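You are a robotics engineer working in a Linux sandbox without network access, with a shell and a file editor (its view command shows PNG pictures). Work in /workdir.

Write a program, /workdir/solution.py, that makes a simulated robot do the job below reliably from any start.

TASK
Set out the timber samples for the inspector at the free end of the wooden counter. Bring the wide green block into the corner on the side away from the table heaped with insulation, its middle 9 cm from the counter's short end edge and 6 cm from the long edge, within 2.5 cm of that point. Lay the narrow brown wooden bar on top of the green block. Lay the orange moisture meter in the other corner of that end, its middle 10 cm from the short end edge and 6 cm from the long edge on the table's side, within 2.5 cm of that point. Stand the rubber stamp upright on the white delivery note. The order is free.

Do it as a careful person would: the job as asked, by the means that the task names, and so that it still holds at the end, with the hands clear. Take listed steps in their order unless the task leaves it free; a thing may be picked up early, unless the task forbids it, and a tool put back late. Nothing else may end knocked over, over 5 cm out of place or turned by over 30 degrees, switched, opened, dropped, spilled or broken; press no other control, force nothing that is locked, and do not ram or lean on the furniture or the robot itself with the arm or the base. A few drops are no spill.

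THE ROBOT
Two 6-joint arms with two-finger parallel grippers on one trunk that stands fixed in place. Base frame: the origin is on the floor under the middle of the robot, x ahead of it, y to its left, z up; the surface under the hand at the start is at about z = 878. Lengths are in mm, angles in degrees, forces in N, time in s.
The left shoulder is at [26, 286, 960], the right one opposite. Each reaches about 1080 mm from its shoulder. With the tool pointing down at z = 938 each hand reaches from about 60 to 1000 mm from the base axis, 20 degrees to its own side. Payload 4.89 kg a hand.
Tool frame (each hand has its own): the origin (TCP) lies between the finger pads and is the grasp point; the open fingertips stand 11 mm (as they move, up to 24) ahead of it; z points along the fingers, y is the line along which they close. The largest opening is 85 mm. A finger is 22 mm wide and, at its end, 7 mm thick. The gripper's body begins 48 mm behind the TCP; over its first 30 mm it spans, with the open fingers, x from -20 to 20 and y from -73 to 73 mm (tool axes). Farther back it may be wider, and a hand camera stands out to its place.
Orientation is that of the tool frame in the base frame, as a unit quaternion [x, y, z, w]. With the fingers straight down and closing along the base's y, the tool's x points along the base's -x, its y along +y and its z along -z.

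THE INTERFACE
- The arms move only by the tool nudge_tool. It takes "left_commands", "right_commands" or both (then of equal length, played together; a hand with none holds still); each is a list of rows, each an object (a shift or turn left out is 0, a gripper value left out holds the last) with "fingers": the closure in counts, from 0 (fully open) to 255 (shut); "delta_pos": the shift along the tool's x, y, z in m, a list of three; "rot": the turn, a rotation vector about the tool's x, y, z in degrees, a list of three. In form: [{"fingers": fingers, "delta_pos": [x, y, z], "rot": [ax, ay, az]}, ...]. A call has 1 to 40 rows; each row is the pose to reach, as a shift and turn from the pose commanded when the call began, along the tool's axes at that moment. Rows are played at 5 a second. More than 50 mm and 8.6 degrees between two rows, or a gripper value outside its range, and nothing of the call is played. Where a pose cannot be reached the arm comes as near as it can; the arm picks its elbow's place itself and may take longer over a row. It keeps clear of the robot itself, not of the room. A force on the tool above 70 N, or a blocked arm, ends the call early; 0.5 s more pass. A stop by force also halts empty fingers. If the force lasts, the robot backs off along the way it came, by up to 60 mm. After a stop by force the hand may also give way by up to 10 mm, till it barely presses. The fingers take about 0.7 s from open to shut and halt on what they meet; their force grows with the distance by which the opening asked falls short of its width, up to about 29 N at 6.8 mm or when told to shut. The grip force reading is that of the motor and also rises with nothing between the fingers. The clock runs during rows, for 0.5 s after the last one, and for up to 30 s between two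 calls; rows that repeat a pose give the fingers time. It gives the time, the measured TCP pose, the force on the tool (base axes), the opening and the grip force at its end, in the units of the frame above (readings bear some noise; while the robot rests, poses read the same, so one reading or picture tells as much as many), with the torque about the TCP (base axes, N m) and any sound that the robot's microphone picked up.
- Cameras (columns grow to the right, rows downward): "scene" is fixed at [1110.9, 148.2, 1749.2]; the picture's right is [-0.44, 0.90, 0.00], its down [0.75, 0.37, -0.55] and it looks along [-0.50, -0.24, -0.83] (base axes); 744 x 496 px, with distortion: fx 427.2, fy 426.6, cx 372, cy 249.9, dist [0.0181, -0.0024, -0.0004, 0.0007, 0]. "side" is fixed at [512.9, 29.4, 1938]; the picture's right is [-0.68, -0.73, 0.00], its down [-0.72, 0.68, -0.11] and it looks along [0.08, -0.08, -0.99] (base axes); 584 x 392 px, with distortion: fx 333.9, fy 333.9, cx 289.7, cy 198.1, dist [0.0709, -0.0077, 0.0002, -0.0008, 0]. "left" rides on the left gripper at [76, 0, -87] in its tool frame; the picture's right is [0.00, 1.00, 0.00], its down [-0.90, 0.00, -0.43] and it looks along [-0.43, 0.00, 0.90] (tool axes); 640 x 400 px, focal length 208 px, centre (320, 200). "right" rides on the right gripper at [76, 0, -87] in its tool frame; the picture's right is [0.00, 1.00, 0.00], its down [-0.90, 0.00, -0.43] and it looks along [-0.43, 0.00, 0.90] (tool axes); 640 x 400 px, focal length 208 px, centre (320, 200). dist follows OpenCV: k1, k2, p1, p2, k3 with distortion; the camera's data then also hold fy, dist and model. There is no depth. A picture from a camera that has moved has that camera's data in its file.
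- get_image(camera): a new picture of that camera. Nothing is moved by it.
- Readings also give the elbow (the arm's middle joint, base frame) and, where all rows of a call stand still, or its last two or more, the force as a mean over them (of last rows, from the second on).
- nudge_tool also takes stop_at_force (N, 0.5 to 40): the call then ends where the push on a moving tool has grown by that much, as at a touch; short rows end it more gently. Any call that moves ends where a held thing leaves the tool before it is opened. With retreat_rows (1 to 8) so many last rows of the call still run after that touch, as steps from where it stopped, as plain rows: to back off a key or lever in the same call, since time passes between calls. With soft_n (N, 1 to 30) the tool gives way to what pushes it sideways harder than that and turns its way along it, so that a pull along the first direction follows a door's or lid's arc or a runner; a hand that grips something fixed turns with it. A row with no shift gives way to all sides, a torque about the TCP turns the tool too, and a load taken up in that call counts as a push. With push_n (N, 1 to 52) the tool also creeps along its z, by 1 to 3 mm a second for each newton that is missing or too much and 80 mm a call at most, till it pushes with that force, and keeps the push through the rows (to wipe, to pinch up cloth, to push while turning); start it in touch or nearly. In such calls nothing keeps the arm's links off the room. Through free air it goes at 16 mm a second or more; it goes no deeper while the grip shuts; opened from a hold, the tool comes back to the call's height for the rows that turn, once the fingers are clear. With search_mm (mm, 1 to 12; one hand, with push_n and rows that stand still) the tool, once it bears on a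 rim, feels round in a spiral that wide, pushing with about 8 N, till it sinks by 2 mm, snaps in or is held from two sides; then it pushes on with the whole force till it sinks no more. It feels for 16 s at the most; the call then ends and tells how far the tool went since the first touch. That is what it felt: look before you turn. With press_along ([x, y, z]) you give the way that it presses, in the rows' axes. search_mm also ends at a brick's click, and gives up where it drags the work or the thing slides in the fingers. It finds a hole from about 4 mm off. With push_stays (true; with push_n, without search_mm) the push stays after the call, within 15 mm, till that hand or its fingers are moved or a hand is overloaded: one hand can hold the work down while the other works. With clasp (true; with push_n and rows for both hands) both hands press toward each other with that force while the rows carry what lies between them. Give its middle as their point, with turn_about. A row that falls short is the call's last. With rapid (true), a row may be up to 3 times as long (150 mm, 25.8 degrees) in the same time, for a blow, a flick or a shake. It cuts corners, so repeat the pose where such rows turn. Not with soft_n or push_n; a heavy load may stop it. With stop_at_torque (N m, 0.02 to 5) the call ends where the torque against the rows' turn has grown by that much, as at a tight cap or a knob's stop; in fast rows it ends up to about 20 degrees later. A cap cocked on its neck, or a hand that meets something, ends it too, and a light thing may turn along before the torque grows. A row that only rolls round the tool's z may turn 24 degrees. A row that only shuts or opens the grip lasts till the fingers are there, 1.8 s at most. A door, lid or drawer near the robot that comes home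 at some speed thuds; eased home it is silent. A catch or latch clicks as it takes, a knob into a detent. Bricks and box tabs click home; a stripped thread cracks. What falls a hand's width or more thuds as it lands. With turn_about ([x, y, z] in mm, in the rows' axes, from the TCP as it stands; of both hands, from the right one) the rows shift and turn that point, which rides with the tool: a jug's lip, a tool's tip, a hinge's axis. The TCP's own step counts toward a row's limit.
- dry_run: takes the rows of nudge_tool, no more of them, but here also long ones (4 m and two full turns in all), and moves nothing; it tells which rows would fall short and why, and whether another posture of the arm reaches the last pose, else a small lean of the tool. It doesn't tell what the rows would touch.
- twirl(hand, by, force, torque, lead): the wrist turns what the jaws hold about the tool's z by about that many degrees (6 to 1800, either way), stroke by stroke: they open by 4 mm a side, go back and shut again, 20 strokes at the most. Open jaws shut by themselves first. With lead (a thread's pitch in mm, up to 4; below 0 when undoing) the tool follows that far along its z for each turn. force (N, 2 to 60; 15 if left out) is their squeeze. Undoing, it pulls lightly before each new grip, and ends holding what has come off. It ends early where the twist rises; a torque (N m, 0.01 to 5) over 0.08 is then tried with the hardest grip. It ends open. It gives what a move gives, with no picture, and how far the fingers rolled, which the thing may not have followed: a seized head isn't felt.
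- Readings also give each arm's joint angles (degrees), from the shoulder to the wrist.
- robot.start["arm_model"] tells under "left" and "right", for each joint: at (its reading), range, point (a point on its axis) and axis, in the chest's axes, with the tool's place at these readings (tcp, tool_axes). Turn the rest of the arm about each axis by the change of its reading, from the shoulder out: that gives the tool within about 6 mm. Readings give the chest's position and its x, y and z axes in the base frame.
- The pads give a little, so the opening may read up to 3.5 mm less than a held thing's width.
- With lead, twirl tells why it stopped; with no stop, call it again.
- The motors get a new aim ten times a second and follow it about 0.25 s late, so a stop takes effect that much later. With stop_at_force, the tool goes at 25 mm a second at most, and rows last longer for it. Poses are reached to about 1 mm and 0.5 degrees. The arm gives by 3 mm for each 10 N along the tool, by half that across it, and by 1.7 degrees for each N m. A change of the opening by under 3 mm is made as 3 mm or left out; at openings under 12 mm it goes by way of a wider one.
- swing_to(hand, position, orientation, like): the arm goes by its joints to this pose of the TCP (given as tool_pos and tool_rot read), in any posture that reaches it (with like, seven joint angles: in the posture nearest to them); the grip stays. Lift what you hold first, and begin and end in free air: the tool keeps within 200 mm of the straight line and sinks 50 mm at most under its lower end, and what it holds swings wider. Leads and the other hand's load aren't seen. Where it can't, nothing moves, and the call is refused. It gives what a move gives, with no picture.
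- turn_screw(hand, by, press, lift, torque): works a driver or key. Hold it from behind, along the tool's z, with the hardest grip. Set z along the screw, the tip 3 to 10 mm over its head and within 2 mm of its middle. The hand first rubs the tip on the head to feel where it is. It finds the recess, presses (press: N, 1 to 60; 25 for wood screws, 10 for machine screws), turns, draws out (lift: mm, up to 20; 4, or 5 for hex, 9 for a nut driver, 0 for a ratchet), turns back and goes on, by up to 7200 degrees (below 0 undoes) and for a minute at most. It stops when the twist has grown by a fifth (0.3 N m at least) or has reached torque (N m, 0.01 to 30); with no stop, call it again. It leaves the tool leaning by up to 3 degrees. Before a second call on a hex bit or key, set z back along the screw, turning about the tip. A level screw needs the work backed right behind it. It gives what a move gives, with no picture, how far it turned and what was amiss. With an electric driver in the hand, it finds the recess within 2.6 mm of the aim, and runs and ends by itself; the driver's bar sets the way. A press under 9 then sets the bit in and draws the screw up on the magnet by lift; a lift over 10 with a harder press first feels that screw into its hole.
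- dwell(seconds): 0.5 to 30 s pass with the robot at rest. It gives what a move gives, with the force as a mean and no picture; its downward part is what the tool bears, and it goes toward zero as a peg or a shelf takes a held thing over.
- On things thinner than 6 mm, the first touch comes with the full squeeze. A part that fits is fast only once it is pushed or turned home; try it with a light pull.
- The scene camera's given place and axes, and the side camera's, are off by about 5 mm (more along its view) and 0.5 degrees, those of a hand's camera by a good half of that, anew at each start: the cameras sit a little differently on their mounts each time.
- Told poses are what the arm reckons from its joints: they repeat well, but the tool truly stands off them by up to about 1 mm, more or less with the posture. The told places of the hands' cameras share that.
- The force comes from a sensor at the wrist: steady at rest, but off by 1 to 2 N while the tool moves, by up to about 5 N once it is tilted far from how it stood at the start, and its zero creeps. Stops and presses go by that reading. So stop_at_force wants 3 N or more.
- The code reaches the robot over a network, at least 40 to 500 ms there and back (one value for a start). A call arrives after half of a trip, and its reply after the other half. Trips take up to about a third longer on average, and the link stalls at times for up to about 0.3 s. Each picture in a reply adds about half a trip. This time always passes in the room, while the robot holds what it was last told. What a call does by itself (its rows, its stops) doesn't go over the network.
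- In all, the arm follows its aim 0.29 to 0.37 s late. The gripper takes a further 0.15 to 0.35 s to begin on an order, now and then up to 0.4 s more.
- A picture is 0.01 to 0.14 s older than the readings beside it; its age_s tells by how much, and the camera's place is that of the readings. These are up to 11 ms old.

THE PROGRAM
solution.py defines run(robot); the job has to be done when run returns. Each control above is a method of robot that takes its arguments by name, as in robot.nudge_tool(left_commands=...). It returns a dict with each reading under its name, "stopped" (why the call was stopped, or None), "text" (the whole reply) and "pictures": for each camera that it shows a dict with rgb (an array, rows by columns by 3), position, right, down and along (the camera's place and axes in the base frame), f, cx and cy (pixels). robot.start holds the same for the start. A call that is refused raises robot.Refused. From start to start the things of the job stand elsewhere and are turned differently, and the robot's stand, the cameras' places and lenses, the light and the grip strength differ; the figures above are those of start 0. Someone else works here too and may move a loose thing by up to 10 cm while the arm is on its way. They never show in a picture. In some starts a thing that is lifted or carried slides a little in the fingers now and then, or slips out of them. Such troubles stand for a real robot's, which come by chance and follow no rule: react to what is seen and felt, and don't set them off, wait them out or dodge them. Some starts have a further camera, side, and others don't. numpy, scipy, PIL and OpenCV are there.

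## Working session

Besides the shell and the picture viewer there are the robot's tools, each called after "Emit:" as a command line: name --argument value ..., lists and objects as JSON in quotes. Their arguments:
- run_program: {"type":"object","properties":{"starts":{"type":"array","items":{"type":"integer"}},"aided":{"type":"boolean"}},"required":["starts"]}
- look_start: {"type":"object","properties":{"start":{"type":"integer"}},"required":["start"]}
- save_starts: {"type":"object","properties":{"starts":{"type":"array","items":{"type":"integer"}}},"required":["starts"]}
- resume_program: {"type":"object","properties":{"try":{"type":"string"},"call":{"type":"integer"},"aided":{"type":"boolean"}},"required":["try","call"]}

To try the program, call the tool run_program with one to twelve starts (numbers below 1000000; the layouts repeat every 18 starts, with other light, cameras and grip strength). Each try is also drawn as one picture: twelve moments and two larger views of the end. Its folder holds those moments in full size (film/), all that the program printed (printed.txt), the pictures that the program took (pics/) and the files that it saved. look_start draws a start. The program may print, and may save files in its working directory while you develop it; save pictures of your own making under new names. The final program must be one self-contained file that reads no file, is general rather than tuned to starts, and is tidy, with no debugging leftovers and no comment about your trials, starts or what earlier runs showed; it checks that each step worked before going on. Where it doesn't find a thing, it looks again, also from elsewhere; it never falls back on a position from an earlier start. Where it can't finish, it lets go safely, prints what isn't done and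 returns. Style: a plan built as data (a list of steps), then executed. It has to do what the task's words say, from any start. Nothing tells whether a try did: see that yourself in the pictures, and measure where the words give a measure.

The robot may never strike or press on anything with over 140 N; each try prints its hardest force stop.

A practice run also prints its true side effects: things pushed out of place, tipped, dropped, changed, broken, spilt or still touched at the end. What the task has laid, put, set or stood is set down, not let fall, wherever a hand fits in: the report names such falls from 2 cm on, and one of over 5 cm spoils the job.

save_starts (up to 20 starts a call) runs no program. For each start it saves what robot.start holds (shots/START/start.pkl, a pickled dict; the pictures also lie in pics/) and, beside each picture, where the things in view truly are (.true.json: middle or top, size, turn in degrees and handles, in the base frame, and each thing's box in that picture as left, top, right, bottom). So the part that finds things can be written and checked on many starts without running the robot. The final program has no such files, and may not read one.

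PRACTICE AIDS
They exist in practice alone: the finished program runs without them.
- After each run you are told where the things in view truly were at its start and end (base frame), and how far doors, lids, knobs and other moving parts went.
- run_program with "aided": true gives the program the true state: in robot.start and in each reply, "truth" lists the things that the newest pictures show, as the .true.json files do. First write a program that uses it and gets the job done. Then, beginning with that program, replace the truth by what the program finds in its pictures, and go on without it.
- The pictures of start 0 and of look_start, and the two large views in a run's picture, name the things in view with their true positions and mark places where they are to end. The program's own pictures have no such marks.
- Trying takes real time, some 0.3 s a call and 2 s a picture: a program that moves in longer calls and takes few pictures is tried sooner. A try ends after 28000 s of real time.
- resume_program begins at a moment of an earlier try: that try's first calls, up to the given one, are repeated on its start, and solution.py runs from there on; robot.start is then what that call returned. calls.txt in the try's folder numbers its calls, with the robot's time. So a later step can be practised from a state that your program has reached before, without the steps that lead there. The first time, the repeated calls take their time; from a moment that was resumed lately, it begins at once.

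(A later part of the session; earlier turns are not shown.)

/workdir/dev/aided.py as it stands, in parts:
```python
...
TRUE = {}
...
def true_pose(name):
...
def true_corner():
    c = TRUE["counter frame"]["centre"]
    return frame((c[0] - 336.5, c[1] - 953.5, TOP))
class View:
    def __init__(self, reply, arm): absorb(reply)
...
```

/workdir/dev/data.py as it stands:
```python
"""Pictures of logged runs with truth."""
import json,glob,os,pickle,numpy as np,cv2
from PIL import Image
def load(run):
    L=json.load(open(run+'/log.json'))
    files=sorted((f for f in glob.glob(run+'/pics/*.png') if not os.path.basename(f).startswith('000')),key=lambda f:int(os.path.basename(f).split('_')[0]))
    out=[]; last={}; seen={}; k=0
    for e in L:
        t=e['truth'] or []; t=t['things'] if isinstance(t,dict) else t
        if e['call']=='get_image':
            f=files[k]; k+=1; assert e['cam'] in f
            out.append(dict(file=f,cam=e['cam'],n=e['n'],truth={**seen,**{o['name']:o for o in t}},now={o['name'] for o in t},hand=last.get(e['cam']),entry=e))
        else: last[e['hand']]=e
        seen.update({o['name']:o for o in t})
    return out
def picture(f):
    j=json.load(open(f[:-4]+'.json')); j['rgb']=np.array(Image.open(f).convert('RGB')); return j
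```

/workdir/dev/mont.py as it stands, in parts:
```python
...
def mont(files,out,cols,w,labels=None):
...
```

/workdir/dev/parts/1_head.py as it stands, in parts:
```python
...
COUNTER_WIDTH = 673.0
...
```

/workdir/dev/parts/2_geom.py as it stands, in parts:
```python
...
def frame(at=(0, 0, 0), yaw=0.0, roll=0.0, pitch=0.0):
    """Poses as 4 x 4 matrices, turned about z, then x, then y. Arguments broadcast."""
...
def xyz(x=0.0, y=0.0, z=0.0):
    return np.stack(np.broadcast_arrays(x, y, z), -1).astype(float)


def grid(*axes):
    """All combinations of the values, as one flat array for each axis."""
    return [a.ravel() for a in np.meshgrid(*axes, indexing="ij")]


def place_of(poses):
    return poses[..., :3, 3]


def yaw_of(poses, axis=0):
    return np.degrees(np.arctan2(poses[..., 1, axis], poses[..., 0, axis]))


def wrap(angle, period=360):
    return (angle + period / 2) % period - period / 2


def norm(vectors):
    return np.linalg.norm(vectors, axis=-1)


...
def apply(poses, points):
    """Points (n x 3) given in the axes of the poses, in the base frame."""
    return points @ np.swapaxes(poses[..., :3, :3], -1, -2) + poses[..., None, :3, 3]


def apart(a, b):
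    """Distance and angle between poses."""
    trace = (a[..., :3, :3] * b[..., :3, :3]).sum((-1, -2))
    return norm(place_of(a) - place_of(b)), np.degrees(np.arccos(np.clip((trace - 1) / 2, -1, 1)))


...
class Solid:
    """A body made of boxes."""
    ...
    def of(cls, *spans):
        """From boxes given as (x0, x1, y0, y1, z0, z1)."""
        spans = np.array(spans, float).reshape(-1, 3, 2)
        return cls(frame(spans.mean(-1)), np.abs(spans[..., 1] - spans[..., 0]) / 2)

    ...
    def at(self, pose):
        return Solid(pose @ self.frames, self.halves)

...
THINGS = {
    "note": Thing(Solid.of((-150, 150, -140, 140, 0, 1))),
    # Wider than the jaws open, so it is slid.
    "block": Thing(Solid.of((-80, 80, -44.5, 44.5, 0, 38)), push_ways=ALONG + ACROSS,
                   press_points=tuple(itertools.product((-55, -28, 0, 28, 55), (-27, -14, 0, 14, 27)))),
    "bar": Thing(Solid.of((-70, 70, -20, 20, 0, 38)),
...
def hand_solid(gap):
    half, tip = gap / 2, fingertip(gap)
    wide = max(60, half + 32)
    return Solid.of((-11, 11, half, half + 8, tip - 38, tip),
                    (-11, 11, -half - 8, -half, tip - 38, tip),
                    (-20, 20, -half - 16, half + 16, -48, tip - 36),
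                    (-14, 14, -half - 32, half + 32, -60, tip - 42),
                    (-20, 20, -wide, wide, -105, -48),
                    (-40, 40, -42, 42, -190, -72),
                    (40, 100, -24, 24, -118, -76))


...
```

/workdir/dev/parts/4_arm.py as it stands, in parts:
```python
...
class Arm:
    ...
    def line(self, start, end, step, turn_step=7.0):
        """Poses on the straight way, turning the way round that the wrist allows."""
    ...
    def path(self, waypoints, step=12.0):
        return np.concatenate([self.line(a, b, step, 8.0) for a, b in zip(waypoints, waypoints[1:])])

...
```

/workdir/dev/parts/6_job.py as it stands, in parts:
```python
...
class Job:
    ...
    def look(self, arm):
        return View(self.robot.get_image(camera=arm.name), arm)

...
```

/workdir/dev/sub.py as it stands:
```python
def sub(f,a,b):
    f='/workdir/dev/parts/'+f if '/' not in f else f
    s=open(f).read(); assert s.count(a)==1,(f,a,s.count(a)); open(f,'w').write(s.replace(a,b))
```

View /workdir/dev/m1.png

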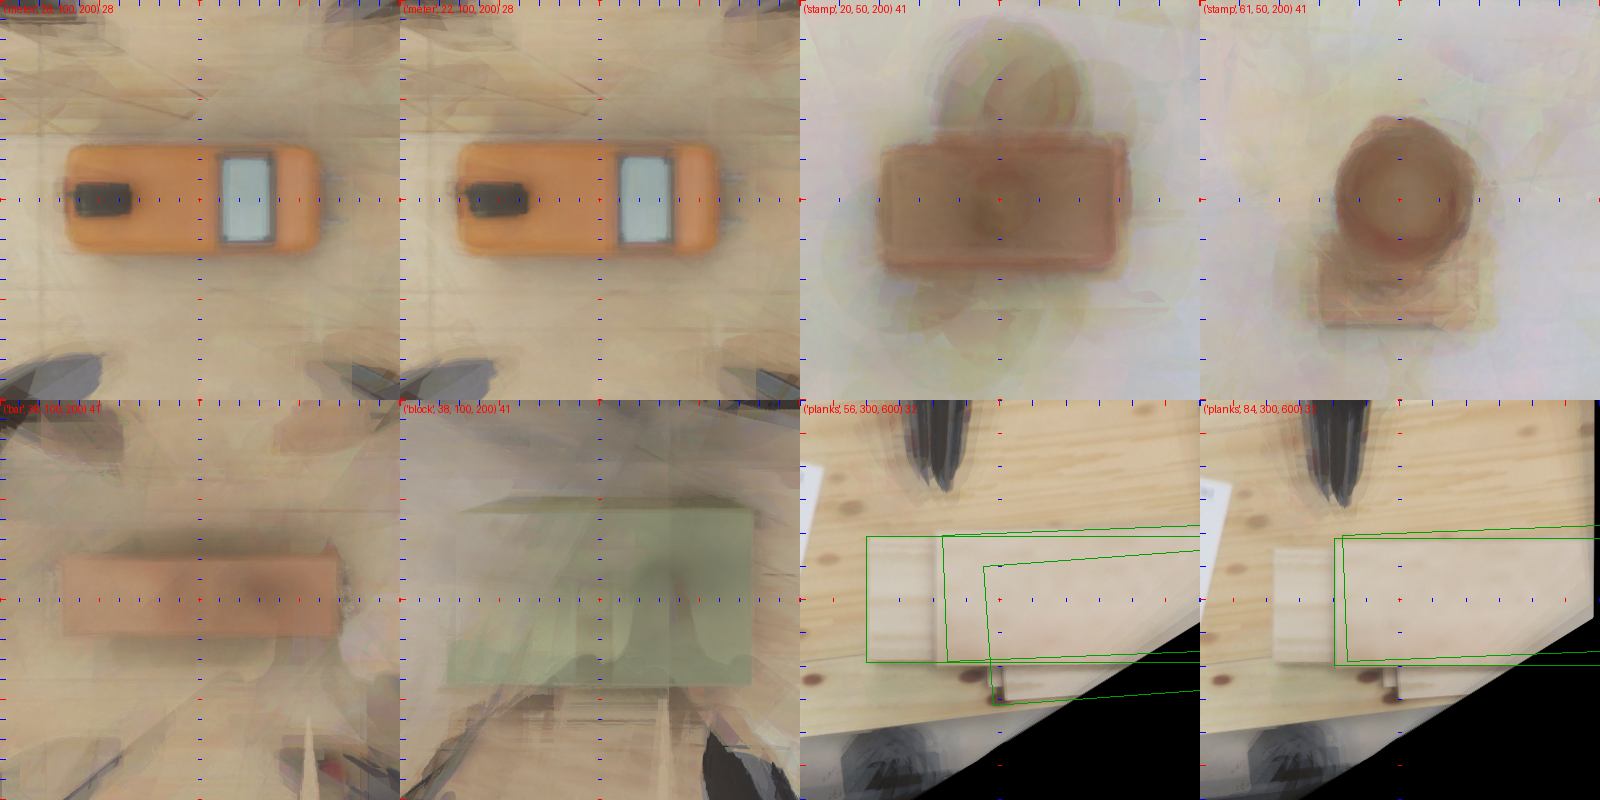

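```bash
cd /workdir && cat > dev/parts/3_scene.py <<'E'
# ---------------------------------------------------------------- seeing

def rim(x0, x1, y0, y1, z0, z1, radius=1.0, step=7.0, sides="all", hole=False):
    """Points round an upright block with rounded corners: x, y, outward x, y, foot z, top z."""
    xs, ys = (a + (b - a) * (np.arange(n) + 0.5) / n
              for a, b in ((x0, x1), (y0, y1)) for n in [int((b - a) / step) + 1])
    lines = {"x0": xyz(x0, ys), "x1": xyz(x1, ys), "y0": xyz(xs, y0), "y1": xyz(xs, y1)}
    points = np.concatenate([line[:, :2] for side, line in lines.items() if sides == "all" or side in sides])
    core = np.clip(points, (x0 + radius, y0 + radius), (x1 - radius, y1 - radius))
    outward = (points - core) / norm(points - core)[:, None]
    return np.c_[core + radius * outward, outward * (-1 if hole else 1), np.tile((z0, z1), (len(core), 1))]


@dataclass
class Look:
    """How a thing shows: by a step in tint across its outline.

    A tint weighs log(red / green), log(blue / green) and log(green), so its steps
    depend neither on the exposure nor on the colour cast.
    """
    tint: tuple
    step: float
    outline: np.ndarray
    reach: float = 7.0   # how far off a first guess may be


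LOOKS = {
    "counter": Look((0, -1, 0.15), 0.1, rim(0, COUNTER_WIDTH, 0, 800, 0, 0, step=22, sides="x0 x1 y0"), 22),
    "planks": Look((1, 0.9, 0), 0.02, np.r_[rim(0, 90, -95, 95, 44, 56, step=8, sides="x0 y0 y1"),
                                            rim(125, 500, -95, 99, 44, 84, step=20, sides="y0")], 12),
    "note": Look((0, 1, 0.3), 0.12, rim(-150, 150, -140, 140, 0, 0, step=20), 16),
    "meter": Look((1, -0.5, 0), 0.15, np.r_[rim(-70, 59, -28, 28, 4, 25, radius=8),
                                            rim(9, 38, -23, 23, 28, 28, sides="x0 x1", hole=True)]),
    "block": Look((-1, -0.7, 0), 0.06, rim(-80, 80, -44.5, 44.5, 0, 38, step=8)),
    "bar": Look((1, 0.3, 0), 0.06, rim(-70, 70, -20, 20, 0, 38, step=6)),
    "stamp": Look((1, 0.4, -0.08), 0.06, np.r_[rim(-30, 30, -15.5, 15.5, 8, 20, step=5),
                                               rim(-16.5, 16.5, -16.5, 16.5, 56, 66, radius=16.5, step=5)], 5),
}


class View:
    """A picture from a hand's camera."""

    def __init__(self, picture, hand):
        self.eye = np.array(picture["position"], float)
        self.axes = np.array([picture["right"], picture["down"], picture["along"]])
        self.focal, self.centre = picture["f"], np.array([picture["cx"], picture["cy"]]) - 0.5
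        self.hand = hand
        logs = np.log(cv2.GaussianBlur(picture["rgb"].astype(np.float32), (0, 0), 0.8) + 8)
        self.colours = logs @ np.float32([[1, 0, 0], [-1, -1, 1], [0, 1, 0]])

    def pixels(self, points):
        local = (points - self.eye) @ self.axes.T
        return np.float32(local[..., :2] / np.maximum(local[..., 2:], 1) * self.focal + self.centre)

    def tint(self, weights, hidden):
        """The picture in one tint; not a number where the hand or the hidden solid is."""
        image = self.colours @ np.float32(weights)
        for corners in (hidden + self.hand).corners():
            points = np.linspace(corners[:, None], corners, 12).reshape(-1, 3)
            points = points[(points - self.eye) @ self.axes[2] > 25]
            if len(points):
                cv2.fillConvexPoly(image, cv2.convexHull(np.int32(self.pixels(points))), np.nan)
        return image


class Search:
    """Looks for one thing in some views."""

    def __init__(self, views, look, hidden):
        self.look = look
        self.images = [(view, view.tint(look.tint, hidden)) for view in views]

    def steps(self, poses, reach, every=1):
        """For each view, pose and outline point, the step in tint: -1 to 1, or not a number."""
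        outline, found = self.look.outline[::every], []
        flat, outward = xyz(*outline[:, :2].T), xyz(*outline[:, 2:4].T)
        foot, top = (apply(poses, flat + xyz(z=z)) for z in outline[:, 4:].T)
        outward = outward @ np.swapaxes(poses[:, :3, :3], 1, 2)
        for view, image in self.images:
            # Of a side that faces the camera the foot is the outline, of the others the top.
            facing = ((view.eye - foot) * outward).sum(-1, keepdims=True) > 0
            points = np.where(facing, foot, top)
            inner, outer = (cv2.remap(image, view.pixels(points + way * reach * outward), None,
                                      cv2.INTER_LINEAR, borderValue=np.nan) for way in (-1, 1))
            found.append((inner - outer) / (np.abs(inner - outer) + self.look.step))
        return np.array(found)

    def scores(self, poses, reach, every=1):
        parts = np.array_split(poses, len(poses) // 4000 + 1)
        return np.concatenate([np.nansum(self.steps(part, reach, every), (0, 2)) for part in parts])

    def refined(self, pose):
        size = norm(self.look.outline[:, :2]).max()
        x, y, turn = grid(*[(0, -1, 1)] * 3)
        for scale in self.look.reach * 0.6 ** np.arange(1, 7):
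            for _ in range(4):
                poses = pose @ frame(scale * xyz(x, y), np.degrees(scale * turn / size))
                best = self.scores(poses, max(1.5 * scale, 2.0)).argmax()
                pose = poses[best]
                if best == 0:
                    break
        return pose

    def quality(self, pose):
        """The mean step along what is in sight of the outline, lengthwise or crosswise, if less."""
        steps = self.steps(pose[None], self.look.reach / 2)[:, 0]
        weights = self.look.outline[:, 2:4] ** 2
        seen = np.isfinite(steps).sum(0) @ weights
        return (np.nansum(steps, 0) @ weights / np.maximum(seen, 0.3 * weights.sum(0))).min()

    def best(self, guesses):
        """The best fitting pose near any of the guesses, and its quality."""
        scores, poses = self.scores(guesses, self.look.reach, 2), []
        for _ in range(4):
            guess = guesses[scores.argmax()]
            poses.append(self.refined(guess))
            distance, angle = apart(guesses, guess)
            scores[(distance < 2 * self.look.reach) & (np.abs(wrap(angle, 360)) < 25)] = -np.inf
        pose = poses[self.scores(np.array(poses), self.look.reach / 2).argmax()]
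        return pose, self.quality(pose)


class Scene:
    """Where the counter and the things are believed to be."""

    def __init__(self):
        self.corner = None   # of the free end, on the robot's side: x across, y along the counter
        self.poses = {}

    def solid(self, name):
        return THINGS[name].solid.at(self.poses[name])

    def room(self, without=None):
        """All that stands up from the counter."""
        solids = [self.solid(name) for name in self.poses if name not in (without, "note")]
        return sum(solids, Solid.of())

    def inset(self, points):
        """How far the points are inside the counter's edges."""
        x, y, _ = np.moveaxis((points - place_of(self.corner)) @ self.corner[:3, :3], -1, 0)
        return np.minimum(np.minimum(x, COUNTER_WIDTH - x), y)
E
cat dev/parts/*.py > /tmp/sol.py
cat > dev/vis.py <<'E'
import sys; sys.path[:0]=['/workdir','/workdir/dev']
import types,glob,time
from data import *; from mont import mont
S=types.ModuleType('S'); sys.modules['S']=S
exec(''.join(open(f).read() for f in sorted(glob.glob('/workdir/dev/parts/*.py'))),S.__dict__)
src=open('/workdir/dev/aided.py').read(); exec(src[:src.index('class View')] if 'class View' in src else src,S.__dict__)
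def tool(d):
    h=d['hand']; T=S.frame(h['pos']); T[:3,:3]=S.Rotation.from_quat(h['rot']).as_matrix(); return T
def view(d):
    v=S.View(picture(d['file']),S.hand_solid(d['hand']['gap']).at(tool(d))); v.file=d['file']; return v
def truths(d):
    S.TRUE.clear(); S.TRUE.update(d['truth']); t={n:S.true_pose(n) for n in S.THINGS}; t['counter']=S.true_corner(); return t
def err(n,p,t):
    e=S.place_of(p)-S.place_of(t); return np.r_[e[:2],S.wrap(S.yaw_of(p)-S.yaw_of(t),360 if n in('meter','planks','counter') else 180)]
def hidden(t,n):
    return sum([S.THINGS[k].solid.at(t[k]) for k in S.THINGS if k not in(n,'note') and not(k=='block' and n=='bar' and t['bar'][2,3]>900)],S.Solid.of())
def draw(v,poses,rgb=None):
    im=picture(v.file)['rgb'] if rgb is None else rgb
    for n,p in poses.items():
        o=S.LOOKS[n].outline; foot,top=(S.apply(p,S.xyz(o[:,0],o[:,1],z)) for z in o[:,4:].T); out=S.xyz(o[:,2],o[:,3])@p[:3,:3].T
        P=np.where((((v.eye-foot)*out).sum(-1)>0)[:,None],foot,top)
        for u in v.pixels(P):
            if abs(u).max()<2000: cv2.circle(im,tuple(np.int32(u*8)),6,(0,0,255),-1,cv2.LINE_AA,3)
    return im
np.set_printoptions(precision=2,suppress=True,linewidth=200)
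E
cat > /tmp/t.py <<'E'
from vis import *
D=load('runs/006_start21'); ims=[]
for d in (D[1],D[2]):
    v=view(d); t=truths(d); ims.append(draw(v,t))
    for n in('counter','planks','note','block','stamp'):
        T=v.tint(S.LOOKS[n].tint,hidden(t,n)); g=np.uint8(np.nan_to_num(np.clip(128+(T-np.nanmedian(T))/S.LOOKS[n].step*40,1,255))); ims.append(np.dstack([g]*3))
mont(ims,'dev/m1.png',3,640)
E
PYTHONPATH=dev python3 /tmp/t.py
```

```text
Traceback (most recent call last):
  File "/tmp/t.py", line 1, in <module>
    from vis import *
  File "/workdir/dev/vis.py", line 3, in <module>
    from data import *; from mont import mont
    ^^^^^^^^^^^^^^^^^^
  File "/workdir/dev/data.py", line 2, in <module>
    import json,glob,os,pickle,numpy as np,cv2
ModuleNotFoundError: No module named 'cv2'
```

View /workdir/dev/m1.png

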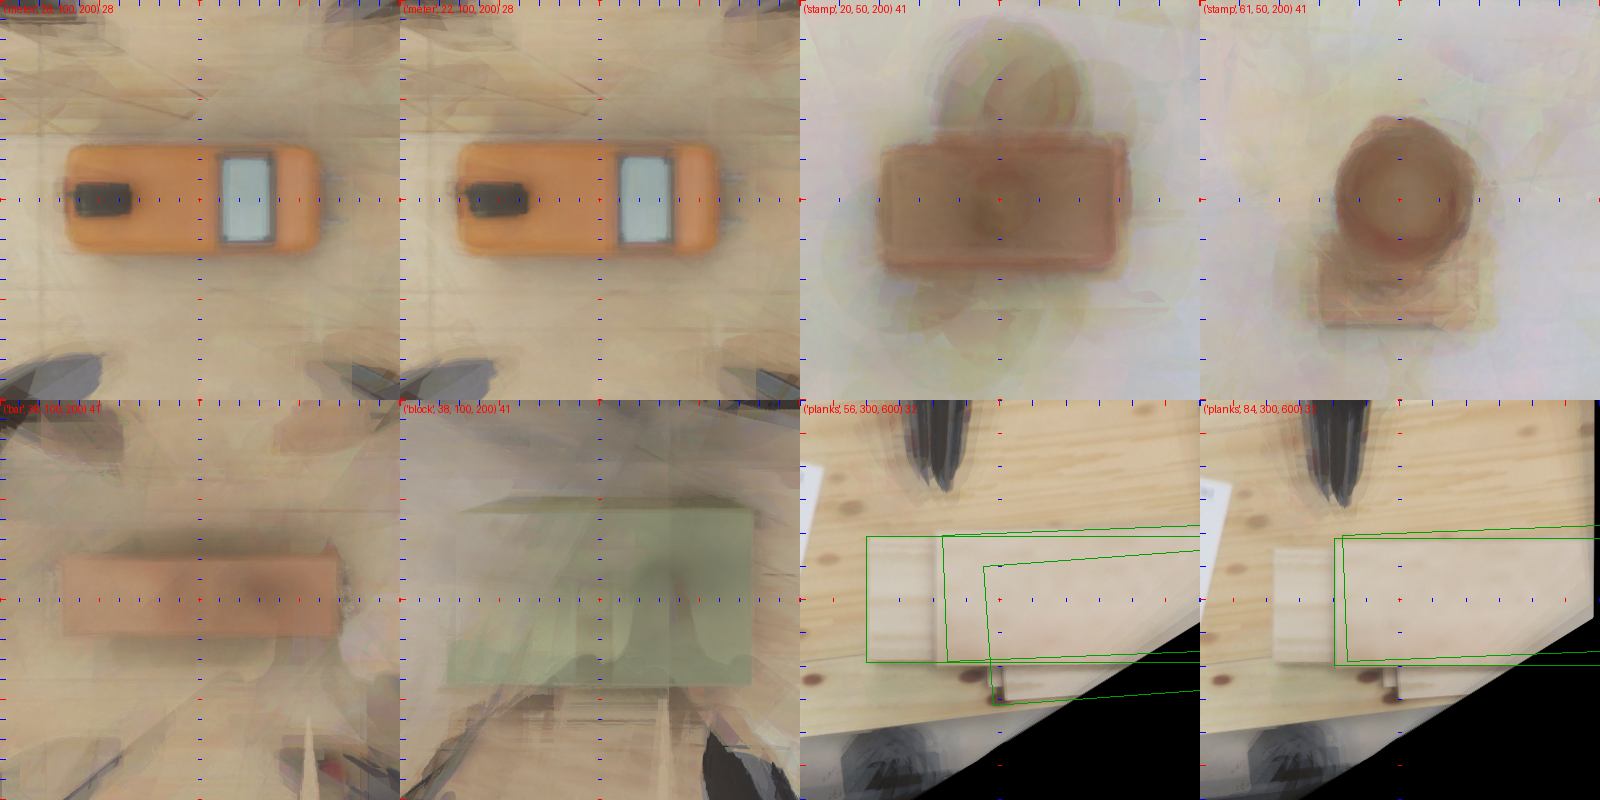

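```bash
cd /workdir && cat > dev/py <<'E'
#!/bin/bash
cd /workdir; PYTHONPATH=$PYTHONPATH:/workdir/dev:/workdir OMP_NUM_THREADS=1 OPENBLAS_NUM_THREADS=1 python3 "$@"
E
chmod +x dev/py; dev/py /tmp/t.py
```

```text
(no output)
```

View /workdir/dev/m1.png

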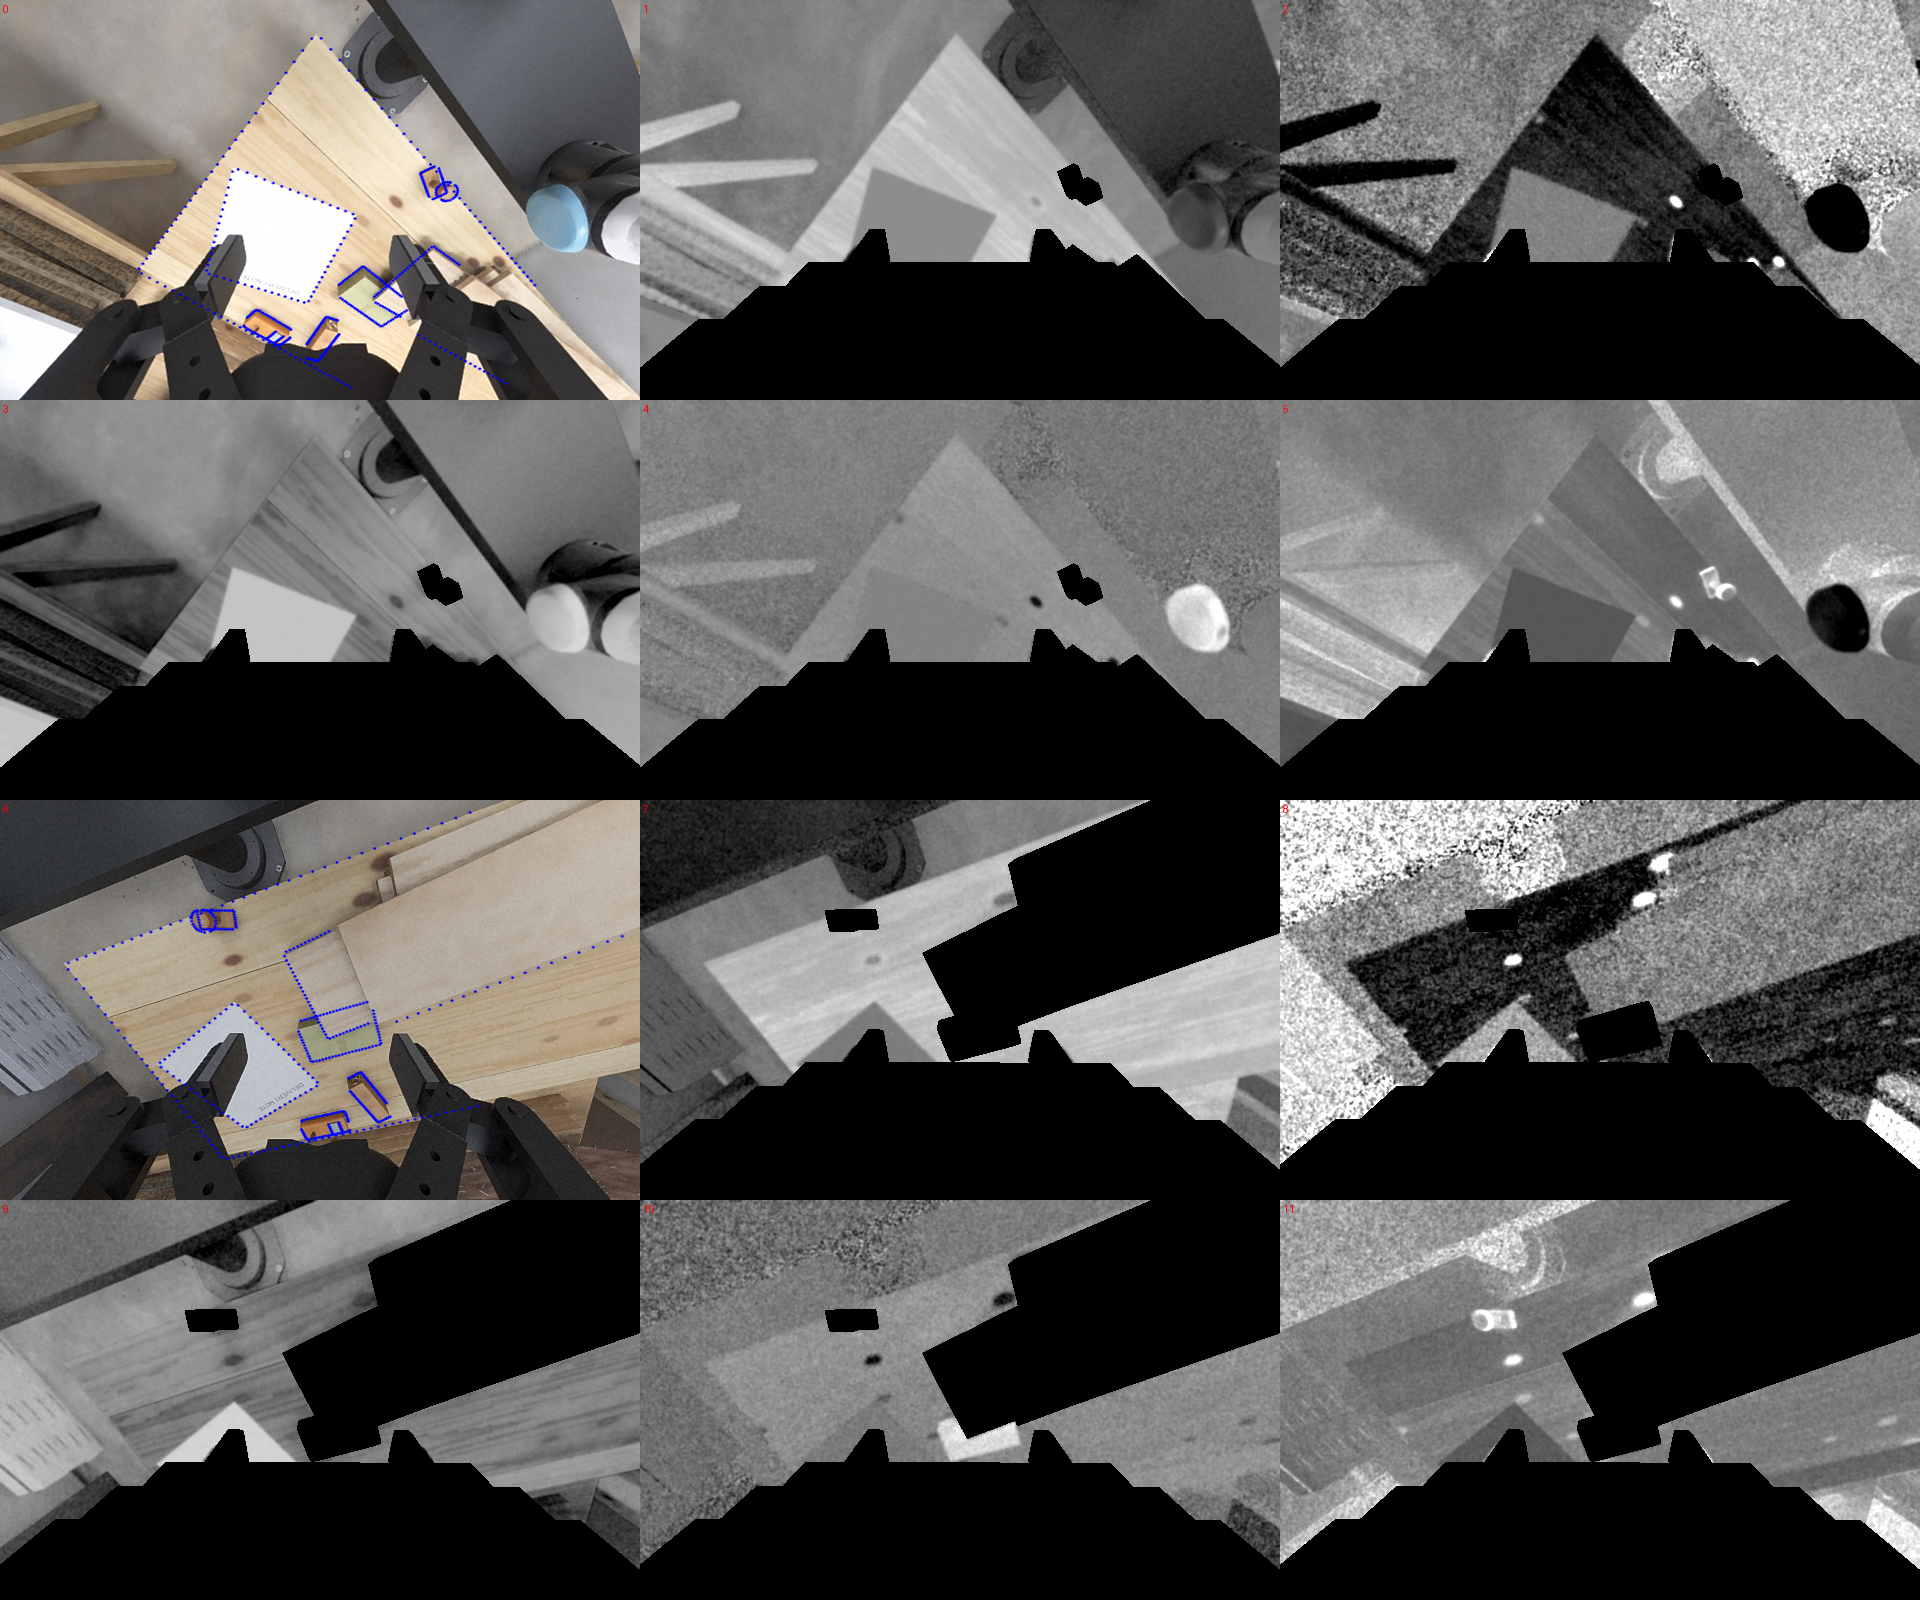

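```bash
cd /workdir && cat > /tmp/e.py <<'E'
from sub import sub
sub('2_geom.py','''    wide = max(60, half + 32)
    return Solid.of((-11, 11, half, half + 8, tip - 38, tip),
                    (-11, 11, -half - 8, -half, tip - 38, tip),
                    (-20, 20, -half - 16, half + 16, -48, tip - 36),
                    (-14, 14, -half - 32, half + 32, -60, tip - 42),
                    (-20, 20, -wide, wide, -105, -48),
                    (-40, 40, -42, 42, -190, -72),
                    (40, 100, -24, 24, -118, -76))
''','''    wide = max(60, half + 32)
    finger = Solid.of((-11, 11, half, half + 8, tip - 38, tip),
                      (-20, 20, half - 3, half + 16, -48, tip - 36),
                      (-14, 14, half, half + 32, -60, tip - 42))
    body = Solid.of((-20, 20, -wide, wide, -105, -48), (-40, 40, -42, 42, -190, -72), (40, 100, -24, 24, -118, -76))
    return finger + finger.at(frame(yaw=180)) + body
''')
E
dev/py /tmp/e.py; cat > dev/t_track.py <<'E'
from vis import *
import pickle
from multiprocessing import Pool
def around(c,reach,step,turn,ts):
    x,y,a=S.grid(np.arange(-reach,reach+1,step),np.arange(-reach,reach+1,step),np.arange(-turn,turn+1,ts))
    return S.frame(S.place_of(c)+S.xyz(x,y),S.yaw_of(c)+a)
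def one(run):
  out=[]; rng=np.random.default_rng(0); last=None
  for d in load(run):
    if d['hand']['pos'][2]>1060: continue
    t=truths(d); n=min(('stamp','bar','meter','block'),key=lambda n:np.linalg.norm(S.place_of(t[n])[:2]-d['hand']['pos'][:2])-(n=='block')*20-(n=='bar')*21*(t['bar'][2,3]>900))
    v=view(d); t0=time.process_time(); s=S.Search([v],S.LOOKS[n],hidden(t,n))
    g=around(t[n]@S.frame(S.xyz(*rng.uniform(-20,20,2)),rng.uniform(-10,10)),110,S.LOOKS[n].reach*1.2,24,8)
    p,q=s.best(g); dt=time.process_time()-t0
    far=g[S.apart(g,t[n])[0]>0]
    _,qf=S.Search([v],S.LOOKS[n],hidden(t,n)+S.THINGS[n].solid.at(t[n])).best(g)
    e=err(n,p,t[n]); T=tool(d); et=T[:3,:3].T@np.r_[e[:2],0]
    out.append(dict(file=d['file'],n=n,e=e,et=et,q=q,qf=qf,dt=dt,p=p,t=t[n],z=d['hand']['pos'][2],gap=d['hand']['gap'],run=run,cam=d['cam'],d=d))
  return out
if __name__=='__main__':
  R=sum(Pool(2).map(one,sorted(sum((glob.glob(a) for a in sys.argv[1:]),[]))),[])
  pickle.dump(R,open('/tmp/track.pkl','wb'))
  for n in('stamp','bar','meter','block'):
    r=[a for a in R if a['n']==n]; e=np.array([a['e'] for a in r])
    print(n,len(r),'err',np.percentile(S.norm(e[:,:2]),[50,90,99,100]),'yaw',np.percentile(abs(e[:,2]),[50,90,100]),'q',np.percentile([a['q'] for a in r],[0,2,10,50]),'false',np.percentile([a['qf'] for a in r],[50,90,98,100]),'t',np.mean([a['dt'] for a in r]).round(2),'bias',np.median([a['et'] for a in r],0))
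  bad=sorted(R,key=lambda a:-S.norm(a['e'][:2]))[:6]+sorted(R,key=lambda a:a['q'])[:6]
  mont([draw(view(a['d']),{a['n']:a['p']}) for a in bad],'dev/m1.png',3,640,[f"{a['file'][5:]} {a['e']} q {a['q']:.2f}" for a in bad])
E
time dev/py dev/t_track.py 'runs/00[56]_*'
```

```text
stamp 60 err [2.28 4.19 6.16 6.96] yaw [1.68 3.78 8.6 ] q [0.21 0.34 0.47 0.56] false [0.13 0.22 0.31 0.36] t 0.11 bias [-0.41  0.39  0.  ]
bar 97 err [ 3.54  7.61 38.23 88.8 ] yaw [ 0.38  1.22 29.09] q [0.   0.19 0.31 0.57] false [0.12 0.22 0.29 0.31] t 0.07 bias [-0.36  0.94  0.  ]
meter 91 err [ 3.68  5.77 21.43 43.42] yaw [0.41 1.33 4.31] q [0.28 0.32 0.4  0.61] false [0.08 0.2  0.26 0.32] t 0.08 bias [-1.39  0.71  0.5 ]
block 188 err [3.03 4.92 7.85 7.91] yaw [0.32 0.84 2.22] q [0.23 0.35 0.63 0.67] false [0.06 0.21 0.34 0.67] t 0.07 bias [-0.12  1.13  0.  ]
real	0m40.793s
user	1m5.536s
sys	0m9.862s
```

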